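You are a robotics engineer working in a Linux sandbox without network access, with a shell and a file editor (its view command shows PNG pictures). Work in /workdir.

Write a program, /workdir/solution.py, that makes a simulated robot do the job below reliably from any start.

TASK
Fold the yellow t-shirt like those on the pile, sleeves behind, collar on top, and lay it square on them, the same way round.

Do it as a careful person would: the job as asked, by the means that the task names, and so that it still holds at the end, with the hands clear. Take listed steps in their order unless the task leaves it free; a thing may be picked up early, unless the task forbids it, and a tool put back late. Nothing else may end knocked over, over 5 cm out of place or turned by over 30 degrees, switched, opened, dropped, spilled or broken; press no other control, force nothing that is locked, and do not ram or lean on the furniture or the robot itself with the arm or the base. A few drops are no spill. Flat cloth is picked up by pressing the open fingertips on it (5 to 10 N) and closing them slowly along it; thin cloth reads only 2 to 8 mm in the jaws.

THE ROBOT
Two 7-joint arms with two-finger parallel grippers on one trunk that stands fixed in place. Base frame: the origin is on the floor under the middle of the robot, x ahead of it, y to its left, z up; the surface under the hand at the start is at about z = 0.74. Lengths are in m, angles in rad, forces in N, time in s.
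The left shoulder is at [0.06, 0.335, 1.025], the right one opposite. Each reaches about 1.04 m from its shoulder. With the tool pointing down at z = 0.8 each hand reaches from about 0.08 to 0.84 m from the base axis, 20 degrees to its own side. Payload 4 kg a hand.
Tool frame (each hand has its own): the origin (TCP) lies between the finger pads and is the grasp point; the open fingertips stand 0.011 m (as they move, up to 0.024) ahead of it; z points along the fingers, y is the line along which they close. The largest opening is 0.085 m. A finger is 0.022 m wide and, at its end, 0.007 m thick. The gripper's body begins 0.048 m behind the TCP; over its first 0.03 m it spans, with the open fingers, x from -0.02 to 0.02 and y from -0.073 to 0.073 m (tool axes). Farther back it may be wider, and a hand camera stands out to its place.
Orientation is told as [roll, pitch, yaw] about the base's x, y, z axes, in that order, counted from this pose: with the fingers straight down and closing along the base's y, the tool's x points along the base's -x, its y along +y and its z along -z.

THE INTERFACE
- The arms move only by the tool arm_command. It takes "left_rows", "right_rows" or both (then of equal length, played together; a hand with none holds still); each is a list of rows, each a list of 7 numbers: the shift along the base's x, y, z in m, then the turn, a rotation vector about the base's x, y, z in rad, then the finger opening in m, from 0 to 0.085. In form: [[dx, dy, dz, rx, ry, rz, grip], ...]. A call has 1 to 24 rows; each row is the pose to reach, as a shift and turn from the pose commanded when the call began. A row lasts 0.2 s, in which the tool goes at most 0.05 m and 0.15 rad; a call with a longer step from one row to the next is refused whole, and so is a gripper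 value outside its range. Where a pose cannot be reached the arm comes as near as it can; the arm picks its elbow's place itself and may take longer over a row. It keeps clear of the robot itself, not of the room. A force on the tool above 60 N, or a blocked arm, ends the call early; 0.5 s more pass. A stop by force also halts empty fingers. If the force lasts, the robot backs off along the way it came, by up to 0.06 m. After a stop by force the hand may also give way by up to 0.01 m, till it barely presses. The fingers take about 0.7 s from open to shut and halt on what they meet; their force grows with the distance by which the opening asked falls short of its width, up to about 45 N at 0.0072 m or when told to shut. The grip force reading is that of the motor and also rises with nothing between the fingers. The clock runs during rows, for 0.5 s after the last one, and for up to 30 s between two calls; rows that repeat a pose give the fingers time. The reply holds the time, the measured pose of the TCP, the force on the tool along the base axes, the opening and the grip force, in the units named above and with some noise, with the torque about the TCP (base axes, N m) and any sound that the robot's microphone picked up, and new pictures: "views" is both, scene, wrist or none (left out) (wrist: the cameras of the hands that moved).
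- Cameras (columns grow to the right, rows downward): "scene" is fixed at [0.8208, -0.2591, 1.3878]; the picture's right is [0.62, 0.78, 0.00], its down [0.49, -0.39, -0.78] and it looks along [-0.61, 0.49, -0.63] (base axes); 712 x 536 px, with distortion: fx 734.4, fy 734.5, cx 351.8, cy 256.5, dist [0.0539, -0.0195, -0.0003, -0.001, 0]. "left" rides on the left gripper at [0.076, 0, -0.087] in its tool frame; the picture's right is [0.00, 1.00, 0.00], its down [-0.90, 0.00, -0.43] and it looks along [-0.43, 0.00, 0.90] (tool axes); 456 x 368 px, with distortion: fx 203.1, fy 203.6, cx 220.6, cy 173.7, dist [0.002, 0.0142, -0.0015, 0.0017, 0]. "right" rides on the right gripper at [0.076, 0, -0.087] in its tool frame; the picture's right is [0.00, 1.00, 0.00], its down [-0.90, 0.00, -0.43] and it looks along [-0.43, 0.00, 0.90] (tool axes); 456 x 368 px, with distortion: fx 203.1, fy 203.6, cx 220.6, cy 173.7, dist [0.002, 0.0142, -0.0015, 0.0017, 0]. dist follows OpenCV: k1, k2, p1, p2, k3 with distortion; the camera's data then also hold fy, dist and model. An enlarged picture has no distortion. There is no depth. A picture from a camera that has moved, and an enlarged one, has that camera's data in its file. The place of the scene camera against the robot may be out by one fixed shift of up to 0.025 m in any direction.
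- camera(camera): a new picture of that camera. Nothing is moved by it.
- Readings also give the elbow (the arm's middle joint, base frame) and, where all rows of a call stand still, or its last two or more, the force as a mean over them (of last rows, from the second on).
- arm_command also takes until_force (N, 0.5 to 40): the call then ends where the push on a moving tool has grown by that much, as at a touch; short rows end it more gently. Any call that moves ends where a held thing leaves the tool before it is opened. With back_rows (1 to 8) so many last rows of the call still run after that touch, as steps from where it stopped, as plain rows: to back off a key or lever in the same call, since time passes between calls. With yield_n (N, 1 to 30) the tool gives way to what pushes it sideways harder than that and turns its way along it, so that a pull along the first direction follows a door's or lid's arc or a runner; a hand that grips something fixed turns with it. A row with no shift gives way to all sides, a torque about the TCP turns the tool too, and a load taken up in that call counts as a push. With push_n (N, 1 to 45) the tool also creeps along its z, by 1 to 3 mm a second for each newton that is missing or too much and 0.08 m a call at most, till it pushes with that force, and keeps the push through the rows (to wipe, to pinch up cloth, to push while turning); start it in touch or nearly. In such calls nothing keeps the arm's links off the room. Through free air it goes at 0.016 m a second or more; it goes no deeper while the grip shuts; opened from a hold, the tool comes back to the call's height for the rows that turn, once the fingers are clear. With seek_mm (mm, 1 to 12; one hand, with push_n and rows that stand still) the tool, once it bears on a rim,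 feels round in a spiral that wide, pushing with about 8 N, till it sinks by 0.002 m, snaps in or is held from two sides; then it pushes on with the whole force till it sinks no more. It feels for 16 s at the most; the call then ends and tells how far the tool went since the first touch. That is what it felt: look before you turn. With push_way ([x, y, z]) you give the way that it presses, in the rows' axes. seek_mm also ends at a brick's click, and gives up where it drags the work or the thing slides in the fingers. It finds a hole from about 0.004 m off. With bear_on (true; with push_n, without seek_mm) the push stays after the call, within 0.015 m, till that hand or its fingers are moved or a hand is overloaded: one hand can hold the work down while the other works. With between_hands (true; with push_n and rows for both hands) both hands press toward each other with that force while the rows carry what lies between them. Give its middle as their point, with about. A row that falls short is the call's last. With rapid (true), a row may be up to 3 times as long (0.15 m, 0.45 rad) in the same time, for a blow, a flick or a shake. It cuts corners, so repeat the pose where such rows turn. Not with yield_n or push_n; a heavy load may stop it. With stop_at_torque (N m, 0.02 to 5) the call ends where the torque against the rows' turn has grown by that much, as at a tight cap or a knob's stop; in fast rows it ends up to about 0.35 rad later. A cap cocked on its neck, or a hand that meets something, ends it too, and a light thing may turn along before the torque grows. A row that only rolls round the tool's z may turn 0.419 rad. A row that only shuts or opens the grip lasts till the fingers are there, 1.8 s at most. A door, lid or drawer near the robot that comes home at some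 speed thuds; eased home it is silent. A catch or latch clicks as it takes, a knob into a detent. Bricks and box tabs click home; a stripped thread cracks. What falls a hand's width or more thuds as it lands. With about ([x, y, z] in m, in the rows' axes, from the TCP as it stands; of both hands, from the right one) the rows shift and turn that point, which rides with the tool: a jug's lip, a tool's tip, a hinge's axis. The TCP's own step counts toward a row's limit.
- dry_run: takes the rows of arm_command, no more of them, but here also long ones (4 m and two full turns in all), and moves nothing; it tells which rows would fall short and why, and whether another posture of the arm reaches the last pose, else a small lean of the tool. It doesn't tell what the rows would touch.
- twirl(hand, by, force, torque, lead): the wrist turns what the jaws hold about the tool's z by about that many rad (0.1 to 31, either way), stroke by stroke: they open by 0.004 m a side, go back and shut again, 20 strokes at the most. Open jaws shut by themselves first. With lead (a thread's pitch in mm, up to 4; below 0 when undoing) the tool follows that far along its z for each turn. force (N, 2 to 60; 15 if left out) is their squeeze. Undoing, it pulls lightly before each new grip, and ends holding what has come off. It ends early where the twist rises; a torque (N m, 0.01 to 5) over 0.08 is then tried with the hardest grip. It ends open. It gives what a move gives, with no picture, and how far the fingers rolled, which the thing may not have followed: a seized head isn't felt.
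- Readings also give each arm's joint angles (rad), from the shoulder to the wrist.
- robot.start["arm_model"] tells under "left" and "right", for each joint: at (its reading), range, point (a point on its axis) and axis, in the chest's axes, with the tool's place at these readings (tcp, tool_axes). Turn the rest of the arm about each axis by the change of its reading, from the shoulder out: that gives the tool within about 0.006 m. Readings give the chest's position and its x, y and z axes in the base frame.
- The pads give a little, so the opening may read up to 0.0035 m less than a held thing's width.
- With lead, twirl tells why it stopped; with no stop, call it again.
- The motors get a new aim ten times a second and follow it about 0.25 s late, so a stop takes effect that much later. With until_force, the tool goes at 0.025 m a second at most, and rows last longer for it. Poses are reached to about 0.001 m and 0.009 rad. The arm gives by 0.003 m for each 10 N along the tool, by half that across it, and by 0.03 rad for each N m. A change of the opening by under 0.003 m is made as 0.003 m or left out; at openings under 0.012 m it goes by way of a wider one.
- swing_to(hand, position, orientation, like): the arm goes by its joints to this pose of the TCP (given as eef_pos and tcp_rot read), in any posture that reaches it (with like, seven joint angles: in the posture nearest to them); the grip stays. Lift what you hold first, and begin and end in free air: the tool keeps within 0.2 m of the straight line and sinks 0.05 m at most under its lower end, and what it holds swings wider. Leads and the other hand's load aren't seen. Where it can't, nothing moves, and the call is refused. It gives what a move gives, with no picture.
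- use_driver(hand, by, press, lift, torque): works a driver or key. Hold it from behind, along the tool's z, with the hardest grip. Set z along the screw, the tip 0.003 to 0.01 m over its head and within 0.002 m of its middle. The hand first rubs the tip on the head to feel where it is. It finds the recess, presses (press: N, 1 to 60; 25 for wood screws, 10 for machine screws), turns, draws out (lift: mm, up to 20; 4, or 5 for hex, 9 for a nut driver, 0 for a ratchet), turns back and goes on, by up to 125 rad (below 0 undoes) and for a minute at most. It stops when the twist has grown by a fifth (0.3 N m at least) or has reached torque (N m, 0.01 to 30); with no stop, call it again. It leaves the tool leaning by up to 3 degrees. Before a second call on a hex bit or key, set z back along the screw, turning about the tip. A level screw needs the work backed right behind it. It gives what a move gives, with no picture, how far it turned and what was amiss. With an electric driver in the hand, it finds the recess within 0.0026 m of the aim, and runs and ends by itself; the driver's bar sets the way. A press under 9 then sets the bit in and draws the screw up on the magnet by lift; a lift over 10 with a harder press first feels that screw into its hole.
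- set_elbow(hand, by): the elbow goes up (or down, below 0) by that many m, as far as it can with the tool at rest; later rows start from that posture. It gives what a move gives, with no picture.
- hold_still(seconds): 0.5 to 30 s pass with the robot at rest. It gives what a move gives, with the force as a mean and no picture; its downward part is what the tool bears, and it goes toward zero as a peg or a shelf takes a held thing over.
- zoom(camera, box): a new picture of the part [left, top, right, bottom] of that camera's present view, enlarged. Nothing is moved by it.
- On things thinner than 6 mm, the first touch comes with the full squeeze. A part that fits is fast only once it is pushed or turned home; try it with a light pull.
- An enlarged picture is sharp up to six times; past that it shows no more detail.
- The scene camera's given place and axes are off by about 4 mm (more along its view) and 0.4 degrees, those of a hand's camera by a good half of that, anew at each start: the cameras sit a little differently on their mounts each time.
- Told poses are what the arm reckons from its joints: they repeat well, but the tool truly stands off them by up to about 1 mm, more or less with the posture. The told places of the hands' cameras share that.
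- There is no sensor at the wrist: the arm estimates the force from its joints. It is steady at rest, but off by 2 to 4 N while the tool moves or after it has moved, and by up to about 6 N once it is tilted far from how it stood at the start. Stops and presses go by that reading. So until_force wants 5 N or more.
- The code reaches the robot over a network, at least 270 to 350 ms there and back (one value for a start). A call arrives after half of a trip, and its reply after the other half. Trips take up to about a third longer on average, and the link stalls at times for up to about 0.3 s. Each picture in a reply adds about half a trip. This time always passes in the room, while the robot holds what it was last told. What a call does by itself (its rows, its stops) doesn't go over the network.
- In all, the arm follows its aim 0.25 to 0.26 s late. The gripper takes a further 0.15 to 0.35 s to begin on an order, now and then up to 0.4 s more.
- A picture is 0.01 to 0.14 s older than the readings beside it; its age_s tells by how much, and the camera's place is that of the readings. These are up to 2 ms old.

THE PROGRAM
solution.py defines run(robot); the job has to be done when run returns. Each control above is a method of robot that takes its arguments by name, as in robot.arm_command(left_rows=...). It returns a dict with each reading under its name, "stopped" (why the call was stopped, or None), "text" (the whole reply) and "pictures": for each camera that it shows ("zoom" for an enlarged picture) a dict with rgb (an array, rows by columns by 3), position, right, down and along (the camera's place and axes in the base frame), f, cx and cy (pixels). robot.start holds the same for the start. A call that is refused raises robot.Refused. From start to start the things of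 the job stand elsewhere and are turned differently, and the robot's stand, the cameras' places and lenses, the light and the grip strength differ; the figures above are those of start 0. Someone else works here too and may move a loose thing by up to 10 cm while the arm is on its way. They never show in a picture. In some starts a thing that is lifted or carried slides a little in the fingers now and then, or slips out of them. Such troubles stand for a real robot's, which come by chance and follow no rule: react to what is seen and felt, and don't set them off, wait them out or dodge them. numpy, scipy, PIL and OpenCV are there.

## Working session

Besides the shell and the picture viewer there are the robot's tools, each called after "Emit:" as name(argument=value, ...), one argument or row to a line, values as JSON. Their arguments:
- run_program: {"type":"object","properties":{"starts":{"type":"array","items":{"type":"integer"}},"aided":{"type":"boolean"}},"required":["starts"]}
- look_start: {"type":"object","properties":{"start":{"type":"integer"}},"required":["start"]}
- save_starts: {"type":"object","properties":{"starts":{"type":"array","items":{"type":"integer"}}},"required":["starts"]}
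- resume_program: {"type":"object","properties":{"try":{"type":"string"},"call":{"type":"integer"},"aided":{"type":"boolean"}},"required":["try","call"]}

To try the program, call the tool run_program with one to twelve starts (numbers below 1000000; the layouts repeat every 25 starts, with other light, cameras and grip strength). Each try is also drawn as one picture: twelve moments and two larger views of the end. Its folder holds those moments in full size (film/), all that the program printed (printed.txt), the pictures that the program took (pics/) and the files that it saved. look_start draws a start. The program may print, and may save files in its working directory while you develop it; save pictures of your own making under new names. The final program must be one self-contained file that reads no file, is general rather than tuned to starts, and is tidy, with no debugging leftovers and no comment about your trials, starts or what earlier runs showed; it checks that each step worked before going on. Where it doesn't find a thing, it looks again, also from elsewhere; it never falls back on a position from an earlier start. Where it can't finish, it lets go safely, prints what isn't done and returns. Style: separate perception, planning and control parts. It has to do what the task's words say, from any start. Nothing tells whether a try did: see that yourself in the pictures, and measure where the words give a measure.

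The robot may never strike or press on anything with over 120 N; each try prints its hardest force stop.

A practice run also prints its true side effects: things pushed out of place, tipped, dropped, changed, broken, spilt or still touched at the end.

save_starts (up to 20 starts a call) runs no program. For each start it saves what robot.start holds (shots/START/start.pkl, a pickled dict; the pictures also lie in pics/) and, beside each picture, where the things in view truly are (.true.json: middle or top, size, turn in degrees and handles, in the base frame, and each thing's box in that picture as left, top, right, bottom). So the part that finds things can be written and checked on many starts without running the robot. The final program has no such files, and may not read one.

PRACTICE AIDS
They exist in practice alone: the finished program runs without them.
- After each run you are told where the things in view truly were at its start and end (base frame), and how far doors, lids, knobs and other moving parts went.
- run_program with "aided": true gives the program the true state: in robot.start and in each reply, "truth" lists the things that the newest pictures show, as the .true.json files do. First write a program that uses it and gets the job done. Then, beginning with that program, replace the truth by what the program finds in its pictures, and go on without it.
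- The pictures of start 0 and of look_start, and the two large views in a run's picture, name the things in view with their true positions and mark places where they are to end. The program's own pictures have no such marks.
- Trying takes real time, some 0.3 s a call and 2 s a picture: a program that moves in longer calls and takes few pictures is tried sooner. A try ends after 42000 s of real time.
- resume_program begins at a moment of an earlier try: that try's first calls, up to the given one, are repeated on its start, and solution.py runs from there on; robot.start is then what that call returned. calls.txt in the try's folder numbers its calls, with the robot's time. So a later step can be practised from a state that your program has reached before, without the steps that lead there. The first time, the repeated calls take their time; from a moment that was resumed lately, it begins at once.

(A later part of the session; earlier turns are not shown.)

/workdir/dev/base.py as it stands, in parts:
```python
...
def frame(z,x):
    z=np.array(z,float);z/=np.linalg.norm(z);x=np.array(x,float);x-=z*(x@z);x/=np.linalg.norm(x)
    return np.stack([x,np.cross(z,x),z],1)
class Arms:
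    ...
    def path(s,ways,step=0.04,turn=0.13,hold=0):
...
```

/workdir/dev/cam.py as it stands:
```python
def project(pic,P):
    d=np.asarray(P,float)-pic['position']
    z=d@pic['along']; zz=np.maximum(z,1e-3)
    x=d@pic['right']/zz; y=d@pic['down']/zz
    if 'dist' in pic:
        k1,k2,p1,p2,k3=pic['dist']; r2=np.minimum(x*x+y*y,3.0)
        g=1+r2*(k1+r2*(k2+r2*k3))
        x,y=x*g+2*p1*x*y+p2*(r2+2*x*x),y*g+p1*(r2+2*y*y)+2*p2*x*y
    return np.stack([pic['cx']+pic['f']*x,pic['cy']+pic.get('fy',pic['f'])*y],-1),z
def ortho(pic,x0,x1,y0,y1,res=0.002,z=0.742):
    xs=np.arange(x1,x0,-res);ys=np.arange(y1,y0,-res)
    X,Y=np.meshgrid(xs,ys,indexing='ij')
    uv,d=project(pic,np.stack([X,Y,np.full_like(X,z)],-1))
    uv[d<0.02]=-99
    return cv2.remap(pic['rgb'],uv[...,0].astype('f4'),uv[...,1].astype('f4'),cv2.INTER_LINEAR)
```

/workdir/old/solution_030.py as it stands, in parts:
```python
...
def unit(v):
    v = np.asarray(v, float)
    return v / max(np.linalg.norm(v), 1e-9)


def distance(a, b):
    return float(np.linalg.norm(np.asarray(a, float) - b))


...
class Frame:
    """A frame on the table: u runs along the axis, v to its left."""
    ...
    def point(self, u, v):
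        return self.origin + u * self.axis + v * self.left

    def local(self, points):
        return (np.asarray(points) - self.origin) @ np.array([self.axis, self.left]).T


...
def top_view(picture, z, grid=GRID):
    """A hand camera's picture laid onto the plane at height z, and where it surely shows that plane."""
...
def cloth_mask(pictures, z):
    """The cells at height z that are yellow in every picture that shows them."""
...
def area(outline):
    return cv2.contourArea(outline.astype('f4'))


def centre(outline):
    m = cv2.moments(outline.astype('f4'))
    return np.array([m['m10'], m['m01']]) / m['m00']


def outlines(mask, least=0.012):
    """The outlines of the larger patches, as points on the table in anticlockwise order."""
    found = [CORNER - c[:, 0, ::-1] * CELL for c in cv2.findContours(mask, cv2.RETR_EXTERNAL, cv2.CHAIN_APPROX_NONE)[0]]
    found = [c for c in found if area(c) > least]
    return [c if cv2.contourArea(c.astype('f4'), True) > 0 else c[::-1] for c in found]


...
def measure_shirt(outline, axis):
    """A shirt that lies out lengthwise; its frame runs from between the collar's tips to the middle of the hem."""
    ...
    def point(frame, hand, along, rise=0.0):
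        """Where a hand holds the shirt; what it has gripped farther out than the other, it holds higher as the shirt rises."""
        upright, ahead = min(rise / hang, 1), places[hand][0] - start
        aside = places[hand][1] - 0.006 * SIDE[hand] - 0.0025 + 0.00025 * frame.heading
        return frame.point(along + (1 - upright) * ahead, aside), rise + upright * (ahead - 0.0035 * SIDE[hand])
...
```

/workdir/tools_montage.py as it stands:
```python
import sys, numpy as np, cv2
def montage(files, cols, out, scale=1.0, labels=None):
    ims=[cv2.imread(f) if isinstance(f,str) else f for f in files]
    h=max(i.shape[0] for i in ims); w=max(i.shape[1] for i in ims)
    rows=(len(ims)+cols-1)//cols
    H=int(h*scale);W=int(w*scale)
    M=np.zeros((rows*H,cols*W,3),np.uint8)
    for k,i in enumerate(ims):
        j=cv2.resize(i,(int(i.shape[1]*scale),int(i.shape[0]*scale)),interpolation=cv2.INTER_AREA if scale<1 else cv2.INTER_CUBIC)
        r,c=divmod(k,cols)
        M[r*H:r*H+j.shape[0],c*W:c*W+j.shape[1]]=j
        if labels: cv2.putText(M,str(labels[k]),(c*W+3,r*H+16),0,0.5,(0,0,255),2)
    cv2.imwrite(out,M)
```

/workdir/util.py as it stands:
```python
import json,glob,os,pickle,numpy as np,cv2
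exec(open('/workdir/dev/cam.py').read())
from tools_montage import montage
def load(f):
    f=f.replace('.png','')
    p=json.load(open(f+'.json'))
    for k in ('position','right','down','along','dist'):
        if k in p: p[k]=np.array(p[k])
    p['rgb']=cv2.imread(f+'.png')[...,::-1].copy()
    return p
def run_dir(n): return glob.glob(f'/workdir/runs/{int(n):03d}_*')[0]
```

View /workdir/tmp/a.png

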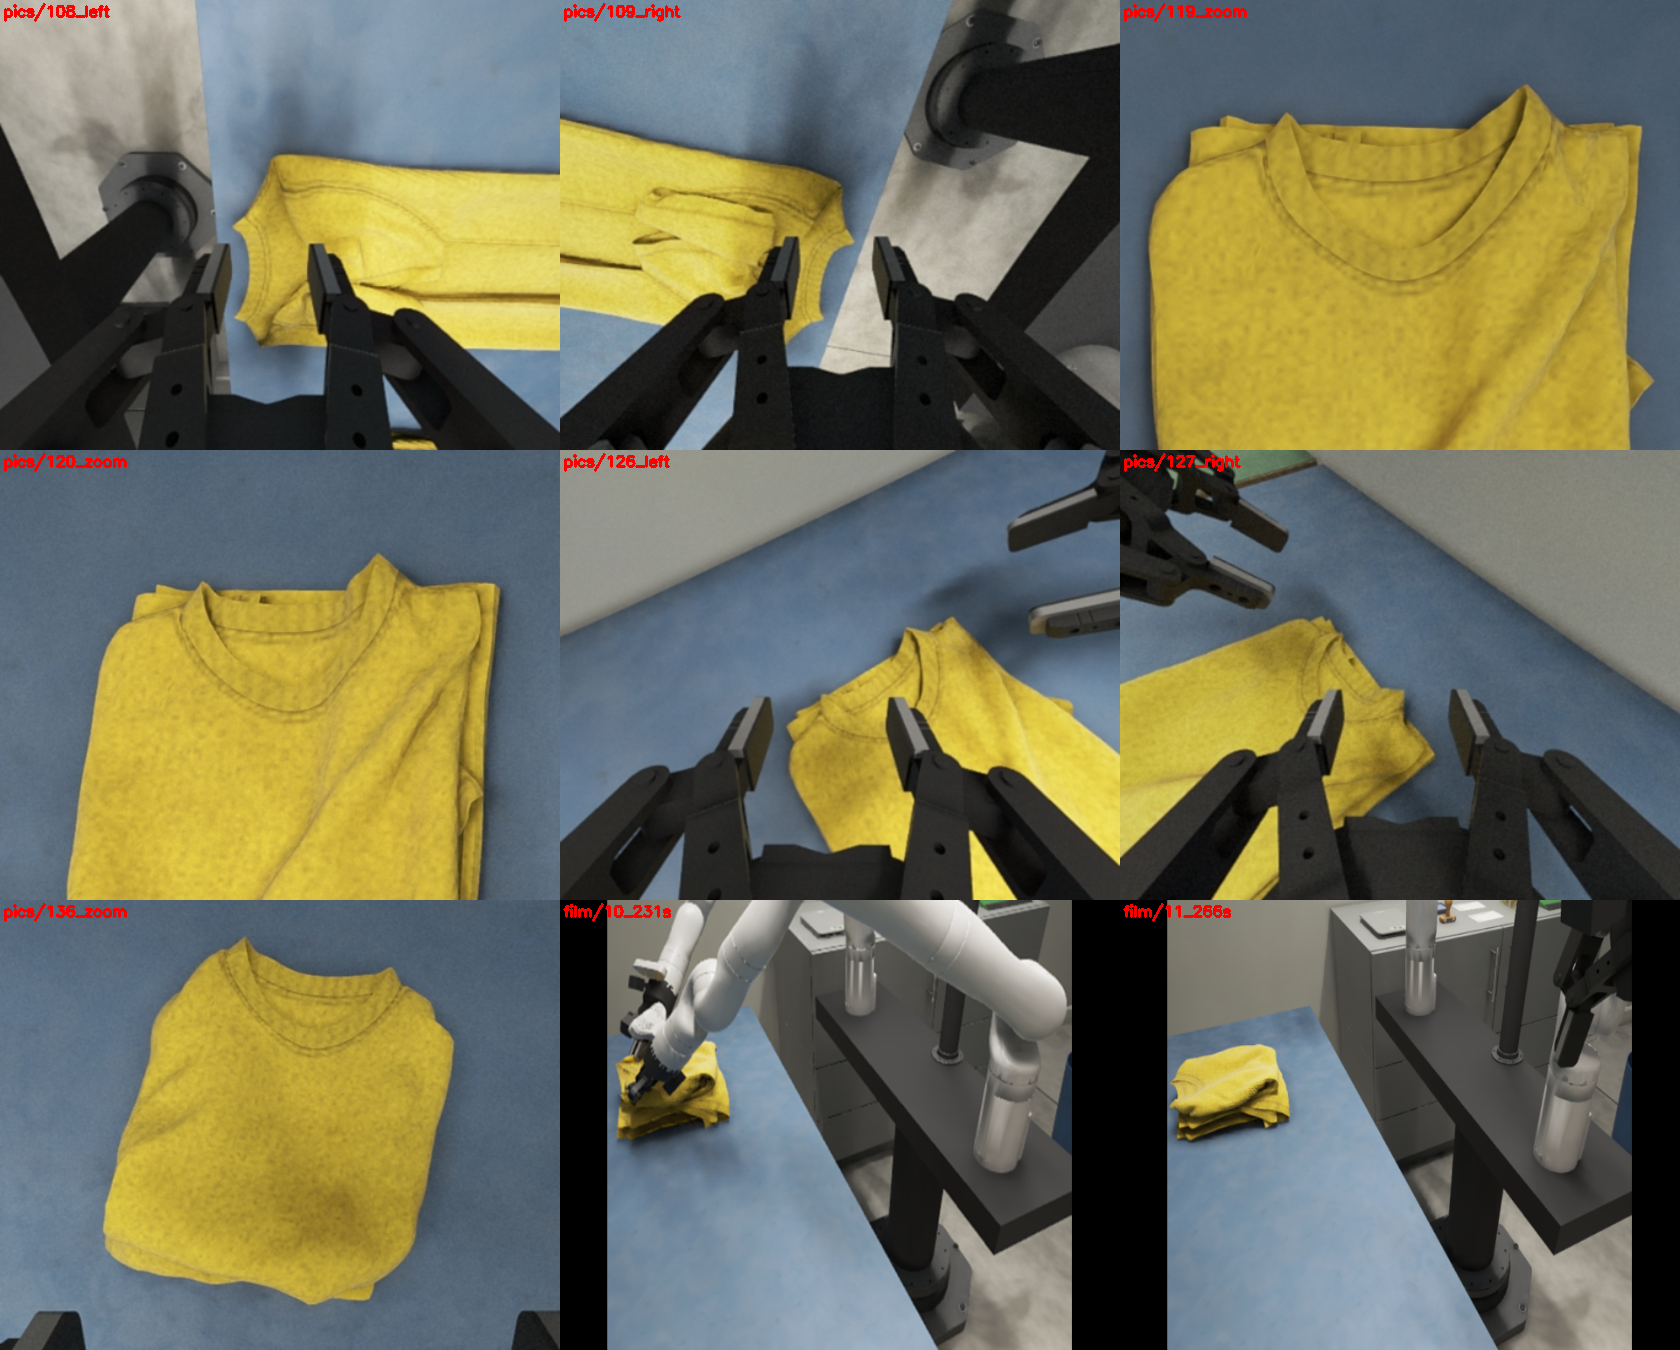

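View /workdir/tmp/b.png

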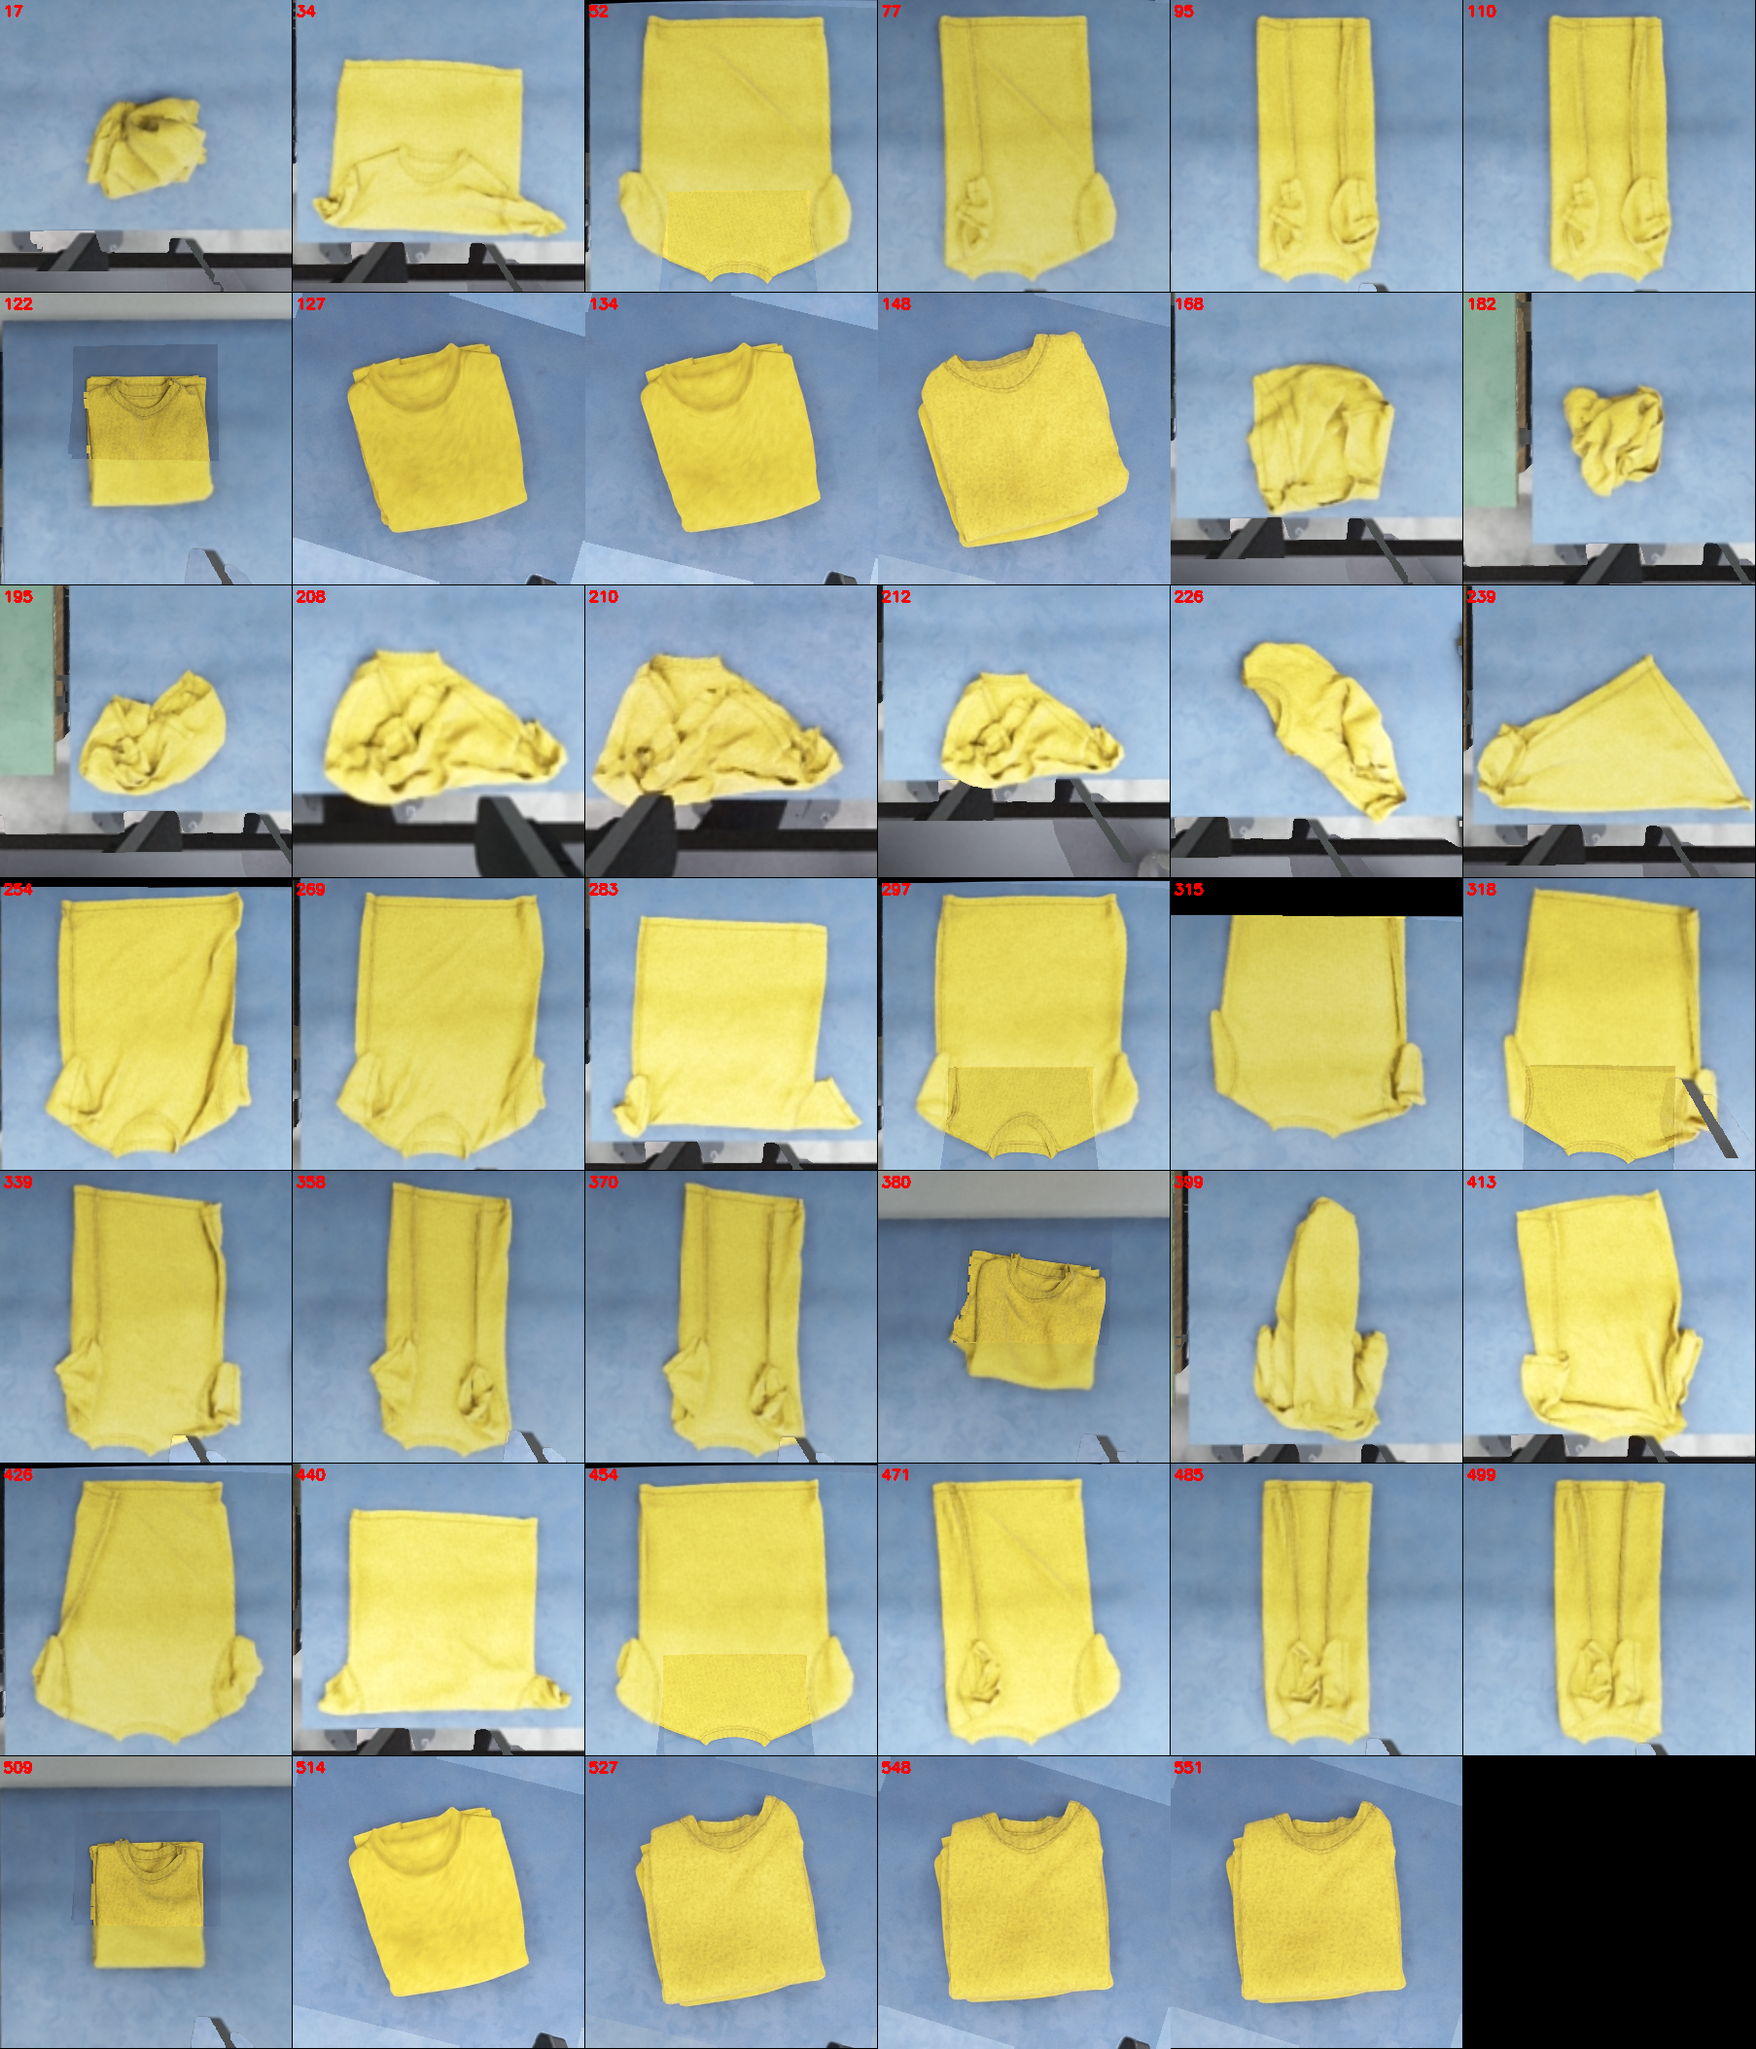

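View /workdir/tmp/c.png

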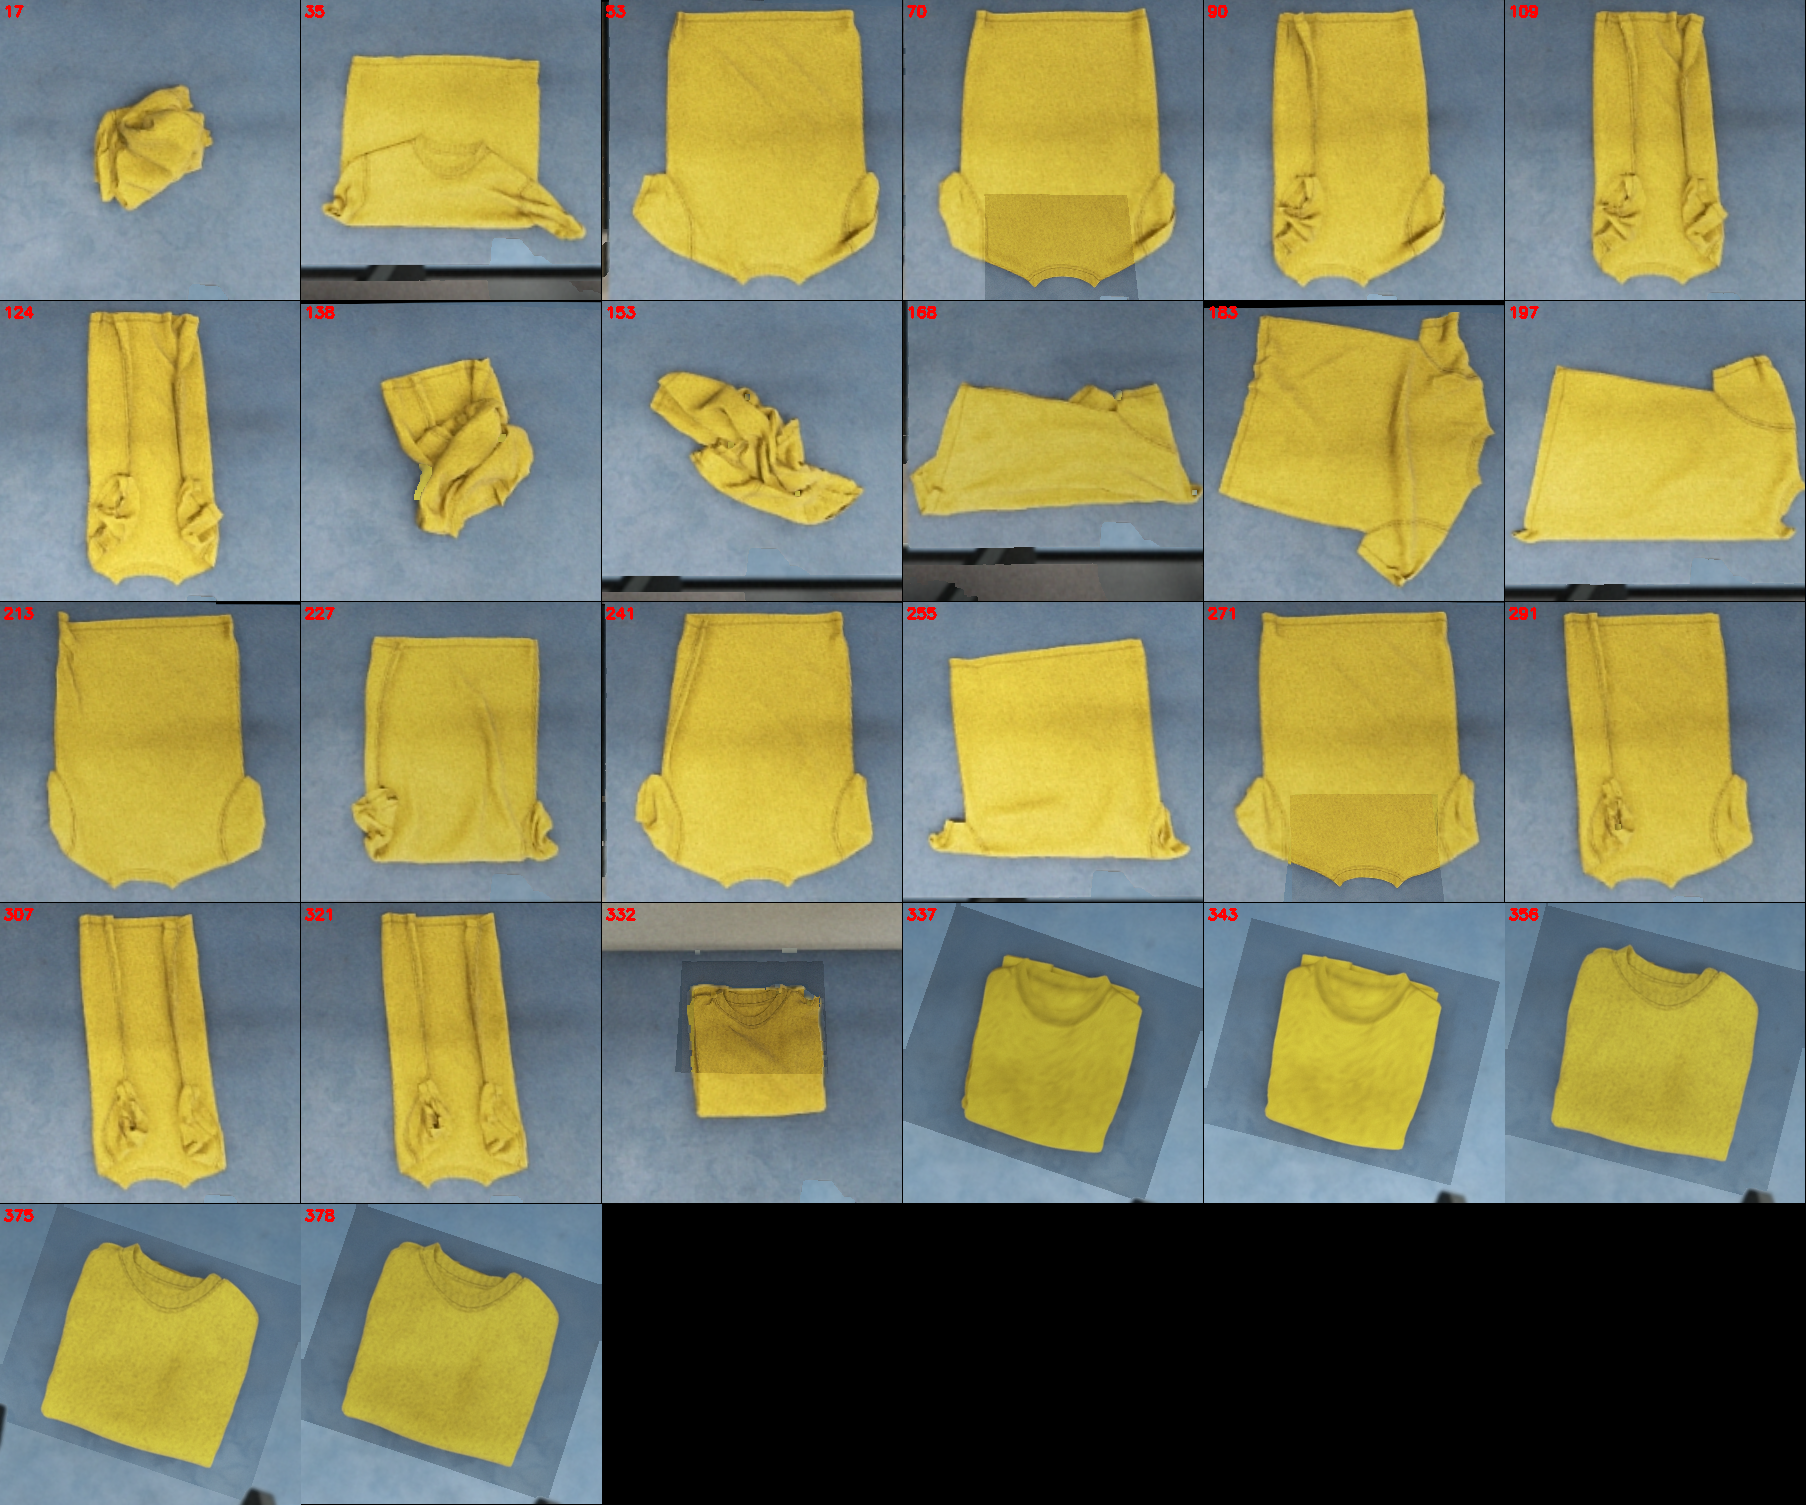

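```bash
cd /workdir && cat > hp.py <<'EOF'
"""where the lay's pinches sat against the hem layer"""
import sys
from util import *
import importlib.util
sp=importlib.util.spec_from_file_location('S','/workdir/old/solution_030.py'); S=importlib.util.module_from_spec(sp); sp.loader.exec_module(S)
m=lambda x:np.round(np.array(x)*1000).astype(int).tolist()
def groups(d):
    G=[]
    for f in sorted(glob.glob(d+'/pics/*.png')):
        n=int(os.path.basename(f)[:3])
        if n==0: continue
        if G and n==G[-1][-1][0]+1: G[-1].append((n,f))
        else: G.append([(n,f)])
    return [[f for n,f in g] for g in G]
def tool(p):
    A=np.array([p['right'],p['down'],p['along']]).T@np.array([[0,1,0],[-.902,0,-.431],[-.431,0,.902]])
    return p['position']-A@[.076,0,-.087],A
def shirt(g,z):
    P=[load(f) for f in g if 'zoom' not in f]; c=np.mean([p['position'][:2] for p in P],0)
    return min(S.outlines(S.cloth_mask(P,z)),key=lambda o:S.distance(S.centre(o),c))
def lays(d):
    G=groups(d); info=[]
    for g in G:
        raw=[f for f in g if 'zoom' not in f]
        P=[load(f) for f in raw]
        kind='?'
        if len(P)==2:
            T=[tool(p) for p in P]
            if all(t[0][2]>1.15 for t in T): kind='look'
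            elif all(t[1][2,2]>-0.9 for t in T) and T[0][1][1,0]<0<T[1][1][1,0] and all(t[0][0]>0.6 for t in T): kind='lay'
        elif len(P)==1 and len(g)==2: kind='pile'
        info.append(kind)
    for i,k in enumerate(info):
        if k=='lay':
            L=[j for j in range(i) if info[j]=='look']
            after=next((j for j in range(i,len(G)) if info[j]=='pile'),None)
            before=max(j for j in range(i) if info[j]=='pile')
            yield G[L[-2]],G[L[-1]],G[i],G[before],after and G[after]
if __name__=='__main__':
  ims=[];lab=[]
  for r in (28,29,30):
    for d in sorted(glob.glob(f'runs/{r:03d}_*')):
        for gs,gp,gh,gb,ga in lays(d):
            so=shirt(gs,0.745); po=shirt(gp,0.75)
            if S.area(so)<0.08: print(d,'no strip'); continue
            strip=S.measure_shirt(so,(1,0)); H=S.Frame(strip.frame.point(strip.length,0),strip.frame.axis)
            F=S.Frame(H.point(-0.07,0),H.axis); h=0.15; px=300
            g=(np.moveaxis(np.indices((px,px)),0,-1)-px/2)*(-2*h/px); P=F.origin+g@np.array([F.axis,F.left])
            im=np.zeros((px,px,3),'u1')
            for f in [f for f in gp if 'zoom' not in f][:1]+[f for f in gp if 'zoom' in f][-2:-1]:
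                rgb,_=S.top_view(load(f),0.748,P); k=rgb.max(-1)>0; im[k]=rgb[k][...,::-1]
            to=lambda q:np.rint(px/2-F.local(q)[...,::-1]*px/(2*h)).astype('i4')
            cv2.polylines(im,[to(so)],True,(0,0,255),1)
            line=f'{d[5:8]} {d.split("start")[1]} '
            for f,side in zip(gh,(1,-1)):
                t,A=tool(load(f)); tips=(t+0.02*A[:,2])[:2]; c=S.unit(A[:2,1]); c=c*np.sign(c@H.left)*side
                ends=[tips+c*0.029,tips-c*0.029]
                cv2.line(im,tuple(to(ends[0]).tolist()),tuple(to(ends[1]).tolist()),(0,0,0),2)
                inside=cv2.pointPolygonTest(so.astype('f4'),tuple(map(float,ends[0])),True)
                line+=f'| out {m(H.local(ends[0]))} in {m(H.local(ends[1]))} depth {m(inside)} '
            print(line); ims.append(im[20:200]); lab.append(line[4:9])
  montage(ims,6,'tmp/a.png',1.0,lab)
EOF
python hp.py; python - <<'EOF'
import glob,pickle
for r in (28,29):
  for d in sorted(glob.glob(f'/workdir/runs/{r:03d}_*')):
    C=pickle.load(open(d+'/calls.pkl','rb')); out=[]
    for i,c in enumerate(C):
        if c[4]=='lifted' and C[i-1][4]!='lifted':
            out.append([(round(x[2]['left_opening']*1e3,1),round(x[2]['right_opening']*1e3,1)) for x in C[i-1:i+2]])
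    print(d[-4:],out)
EOF
```

```text
runs/028_start1000 no strip
028 1003 | out [6, 93] in [-44, 64] depth -4 | out [-13, -86] in [-66, -63] depth 12 
028 1006 | out [-3, 79] in [-50, 45] depth 2 | out [1, -86] in [-50, -57] depth -3 
028 1008 | out [1, 89] in [-52, 67] depth -4 | out [-1, -76] in [-55, -56] depth -2 
028 1009 | out [-2, 82] in [-54, 55] depth 4 | out [-4, -80] in [-58, -60] depth 4 
028 1010 | out [-2, 95] in [-55, 72] depth 6 | out [-3, -77] in [-59, -61] depth 3 
028 1011 | out [0, 83] in [-55, 65] depth 5 | out [-7, -89] in [-61, -67] depth 6 
028 1014 | out [-7, 86] in [-60, 64] depth 7 | out [-7, -82] in [-61, -61] depth 5 
028 1015 | out [0, 85] in [-54, 64] depth 8 | out [-6, -83] in [-61, -64] depth 5 
028 1020 | out [-6, 100] in [-48, 60] depth -4 | out [0, -76] in [-54, -55] depth -4 
028 1021 | out [-3, 87] in [-54, 60] depth 6 | out [-9, -69] in [-63, -49] depth 3 
028 1023 | out [-2, 92] in [-56, 71] depth 8 | out [-2, -73] in [-57, -54] depth -1 
029 1101 | out [-3, 89] in [-53, 60] depth 6 | out [-2, -76] in [-57, -56] depth 0 
029 1102 | out [6, 94] in [-39, 57] depth -5 | out [-8, -81] in [-61, -58] depth 9 
029 1104 | out [-13, 96] in [-47, 49] depth 1 | out [-4, -80] in [-52, -48] depth 0 
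029 1105 | out [-3, 104] in [-33, 55] depth -4 | out [-8, -73] in [-50, -34] depth -5 
029 1105 | out [-3, 101] in [-34, 52] depth -1 | out [-3, -92] in [-50, -57] depth -6 
029 1107 | out [4, 86] in [-51, 66] depth 2 | out [-11, -80] in [-65, -61] depth 2 
029 1112 | out [0, 91] in [-40, 49] depth 4 | out [-3, -83] in [-54, -55] depth 3 
029 1112 | out [-7, 103] in [-45, 60] depth -5 | out [3, -75] in [-47, -45] depth -1 
029 1113 | out [0, 82] in [-55, 64] depth 10 | out [-5, -70] in [-59, -48] depth 3 
029 1116 | out [-1, 92] in [-37, 46] depth -7 | out [5, -86] in [-49, -65] depth 2 
029 1117 | out [4, 84] in [-50, 62] depth 1 | out [-1, -74] in [-57, -56] depth 1 
029 1118 | out [2, 86] in [-53, 66] depth 4 | out [-2, -73] in [-57, -54] depth -2 
029 1119 | out [-4, 91] in [-59, 72] depth 11 | out [-3, -80] in [-57, -59] depth 1 
029 1119 | out [5, 85] in [-50, 65] depth 3 | out [0, -78] in [-54, -58] depth -2 
029 1122 | out [-5, 96] in [-52, 61] depth 6 | out [-5, -82] in [-60, -62] depth 2 
030 1200 | out [9, 83] in [-46, 63] depth 1 | out [1, -74] in [-54, -54] depth -5 
030 1202 | out [5, 93] in [-39, 55] depth 6 | out [-16, -92] in [-69, -69] depth 2 
030 1203 | out [11, 89] in [-37, 55] depth -3 | out [-4, -77] in [-57, -56] depth -2 
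030 1205 | out [-20, 96] in [-53, 48] depth 3 | out [-12, -89] in [-57, -53] depth 10 
030 1207 | out [0, 91] in [-54, 68] depth 4 | out [0, -80] in [-55, -62] depth 0 
030 1207 | out [-3, 83] in [-57, 64] depth 7 | out [-2, -72] in [-56, -52] depth -2 
030 1209 | out [20, 91] in [-31, 64] depth -10 | out [2, -87] in [-51, -65] depth -5 
030 1211 | out [2, 85] in [-53, 66] depth 0 | out [1, -80] in [-53, -59] depth 0 
030 1213 | out [-10, 88] in [-64, 67] depth 10 | out [-5, -76] in [-60, -58] depth 5 
030 1216 | out [-13, 98] in [-46, 50] depth 2 | out [-5, -76] in [-60, -57] depth 2 
030 1218 | out [5, 88] in [-49, 67] depth 1 | out [-4, -80] in [-57, -57] depth 2 
030 1221 | out [-2, 85] in [-53, 58] depth 5 | out [-9, -73] in [-63, -53] depth 8 
030 1224 | out [2, 92] in [-43, 55] depth 1 | out [-3, -82] in [-54, -55] depth 3 
1000 [[(8.1, 7.6), (7.3, 7.6), (7.3, 7.6)]]
1003 [[(7.7, 6.4), (7.7, 5.9), (7.7, 5.9)]]
1006 [[(6.8, 6.0), (6.5, 4.8), (6.5, 4.8)]]
1008 [[(6.0, 7.5), (4.5, 7.2), (4.5, 7.2)]]
1009 [[(7.6, 6.5), (6.8, 5.9), (6.8, 5.9)]]
1010 [[(6.0, 6.0), (4.0, 4.4), (4.0, 4.4)]]
1011 [[(7.3, 6.5), (6.7, 4.7), (6.7, 4.7)]]
1014 [[(4.4, 6.8), (4.4, 6.8), (4.4, 6.8)]]
1015 [[(4.5, 6.7), (3.5, 6.5), (3.5, 6.5)]]
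1020 [[(8.2, 8.2), (7.5, 7.5), (7.1, 7.5)]]
1021 [[(4.8, 6.0), (4.4, 4.8), (4.4, 4.8)]]
1023 [[(3.9, 7.3), (3.9, 6.7), (3.9, 6.7)]]
1101 [[(7.3, 6.4), (6.4, 4.8), (6.4, 4.8)]]
1102 [[(6.8, 4.8), (6.0, 4.8), (6.0, 4.8)]]
1104 [[(8.4, 6.7), (8.4, 6.4), (8.1, 6.4)]]
1105 [[(6.4, 8.1), (6.4, 7.6), (6.4, 7.6)], [(4.5, 6.7), (4.5, 5.9), (4.5, 5.9)]]
1107 [[(6.5, 6.8), (4.9, 5.9), (4.9, 5.9)]]
1112 [[(6.4, 7.0), (6.1, 6.4), (6.1, 6.4)], [(6.4, 8.0), (6.1, 7.7), (6.1, 7.7)]]
1113 [[(6.8, 8.8), (4.8, 8.4), (4.8, 8.4)]]
1116 [[(8.9, 4.4), (8.5, 4.1), (8.5, 4.1)]]
1117 [[(6.5, 6.8), (5.7, 6.5), (5.7, 6.5)]]
1118 [[(6.3, 4.8), (6.1, 4.8), (6.1, 4.8)]]
1119 [[(6.5, 6.5), (6.0, 6.0), (6.0, 6.0)], [(6.5, 6.7), (5.6, 6.0), (5.3, 6.0)]]
1122 [[(6.9, 7.2), (6.3, 7.2), (6.3, 7.2)]]
```

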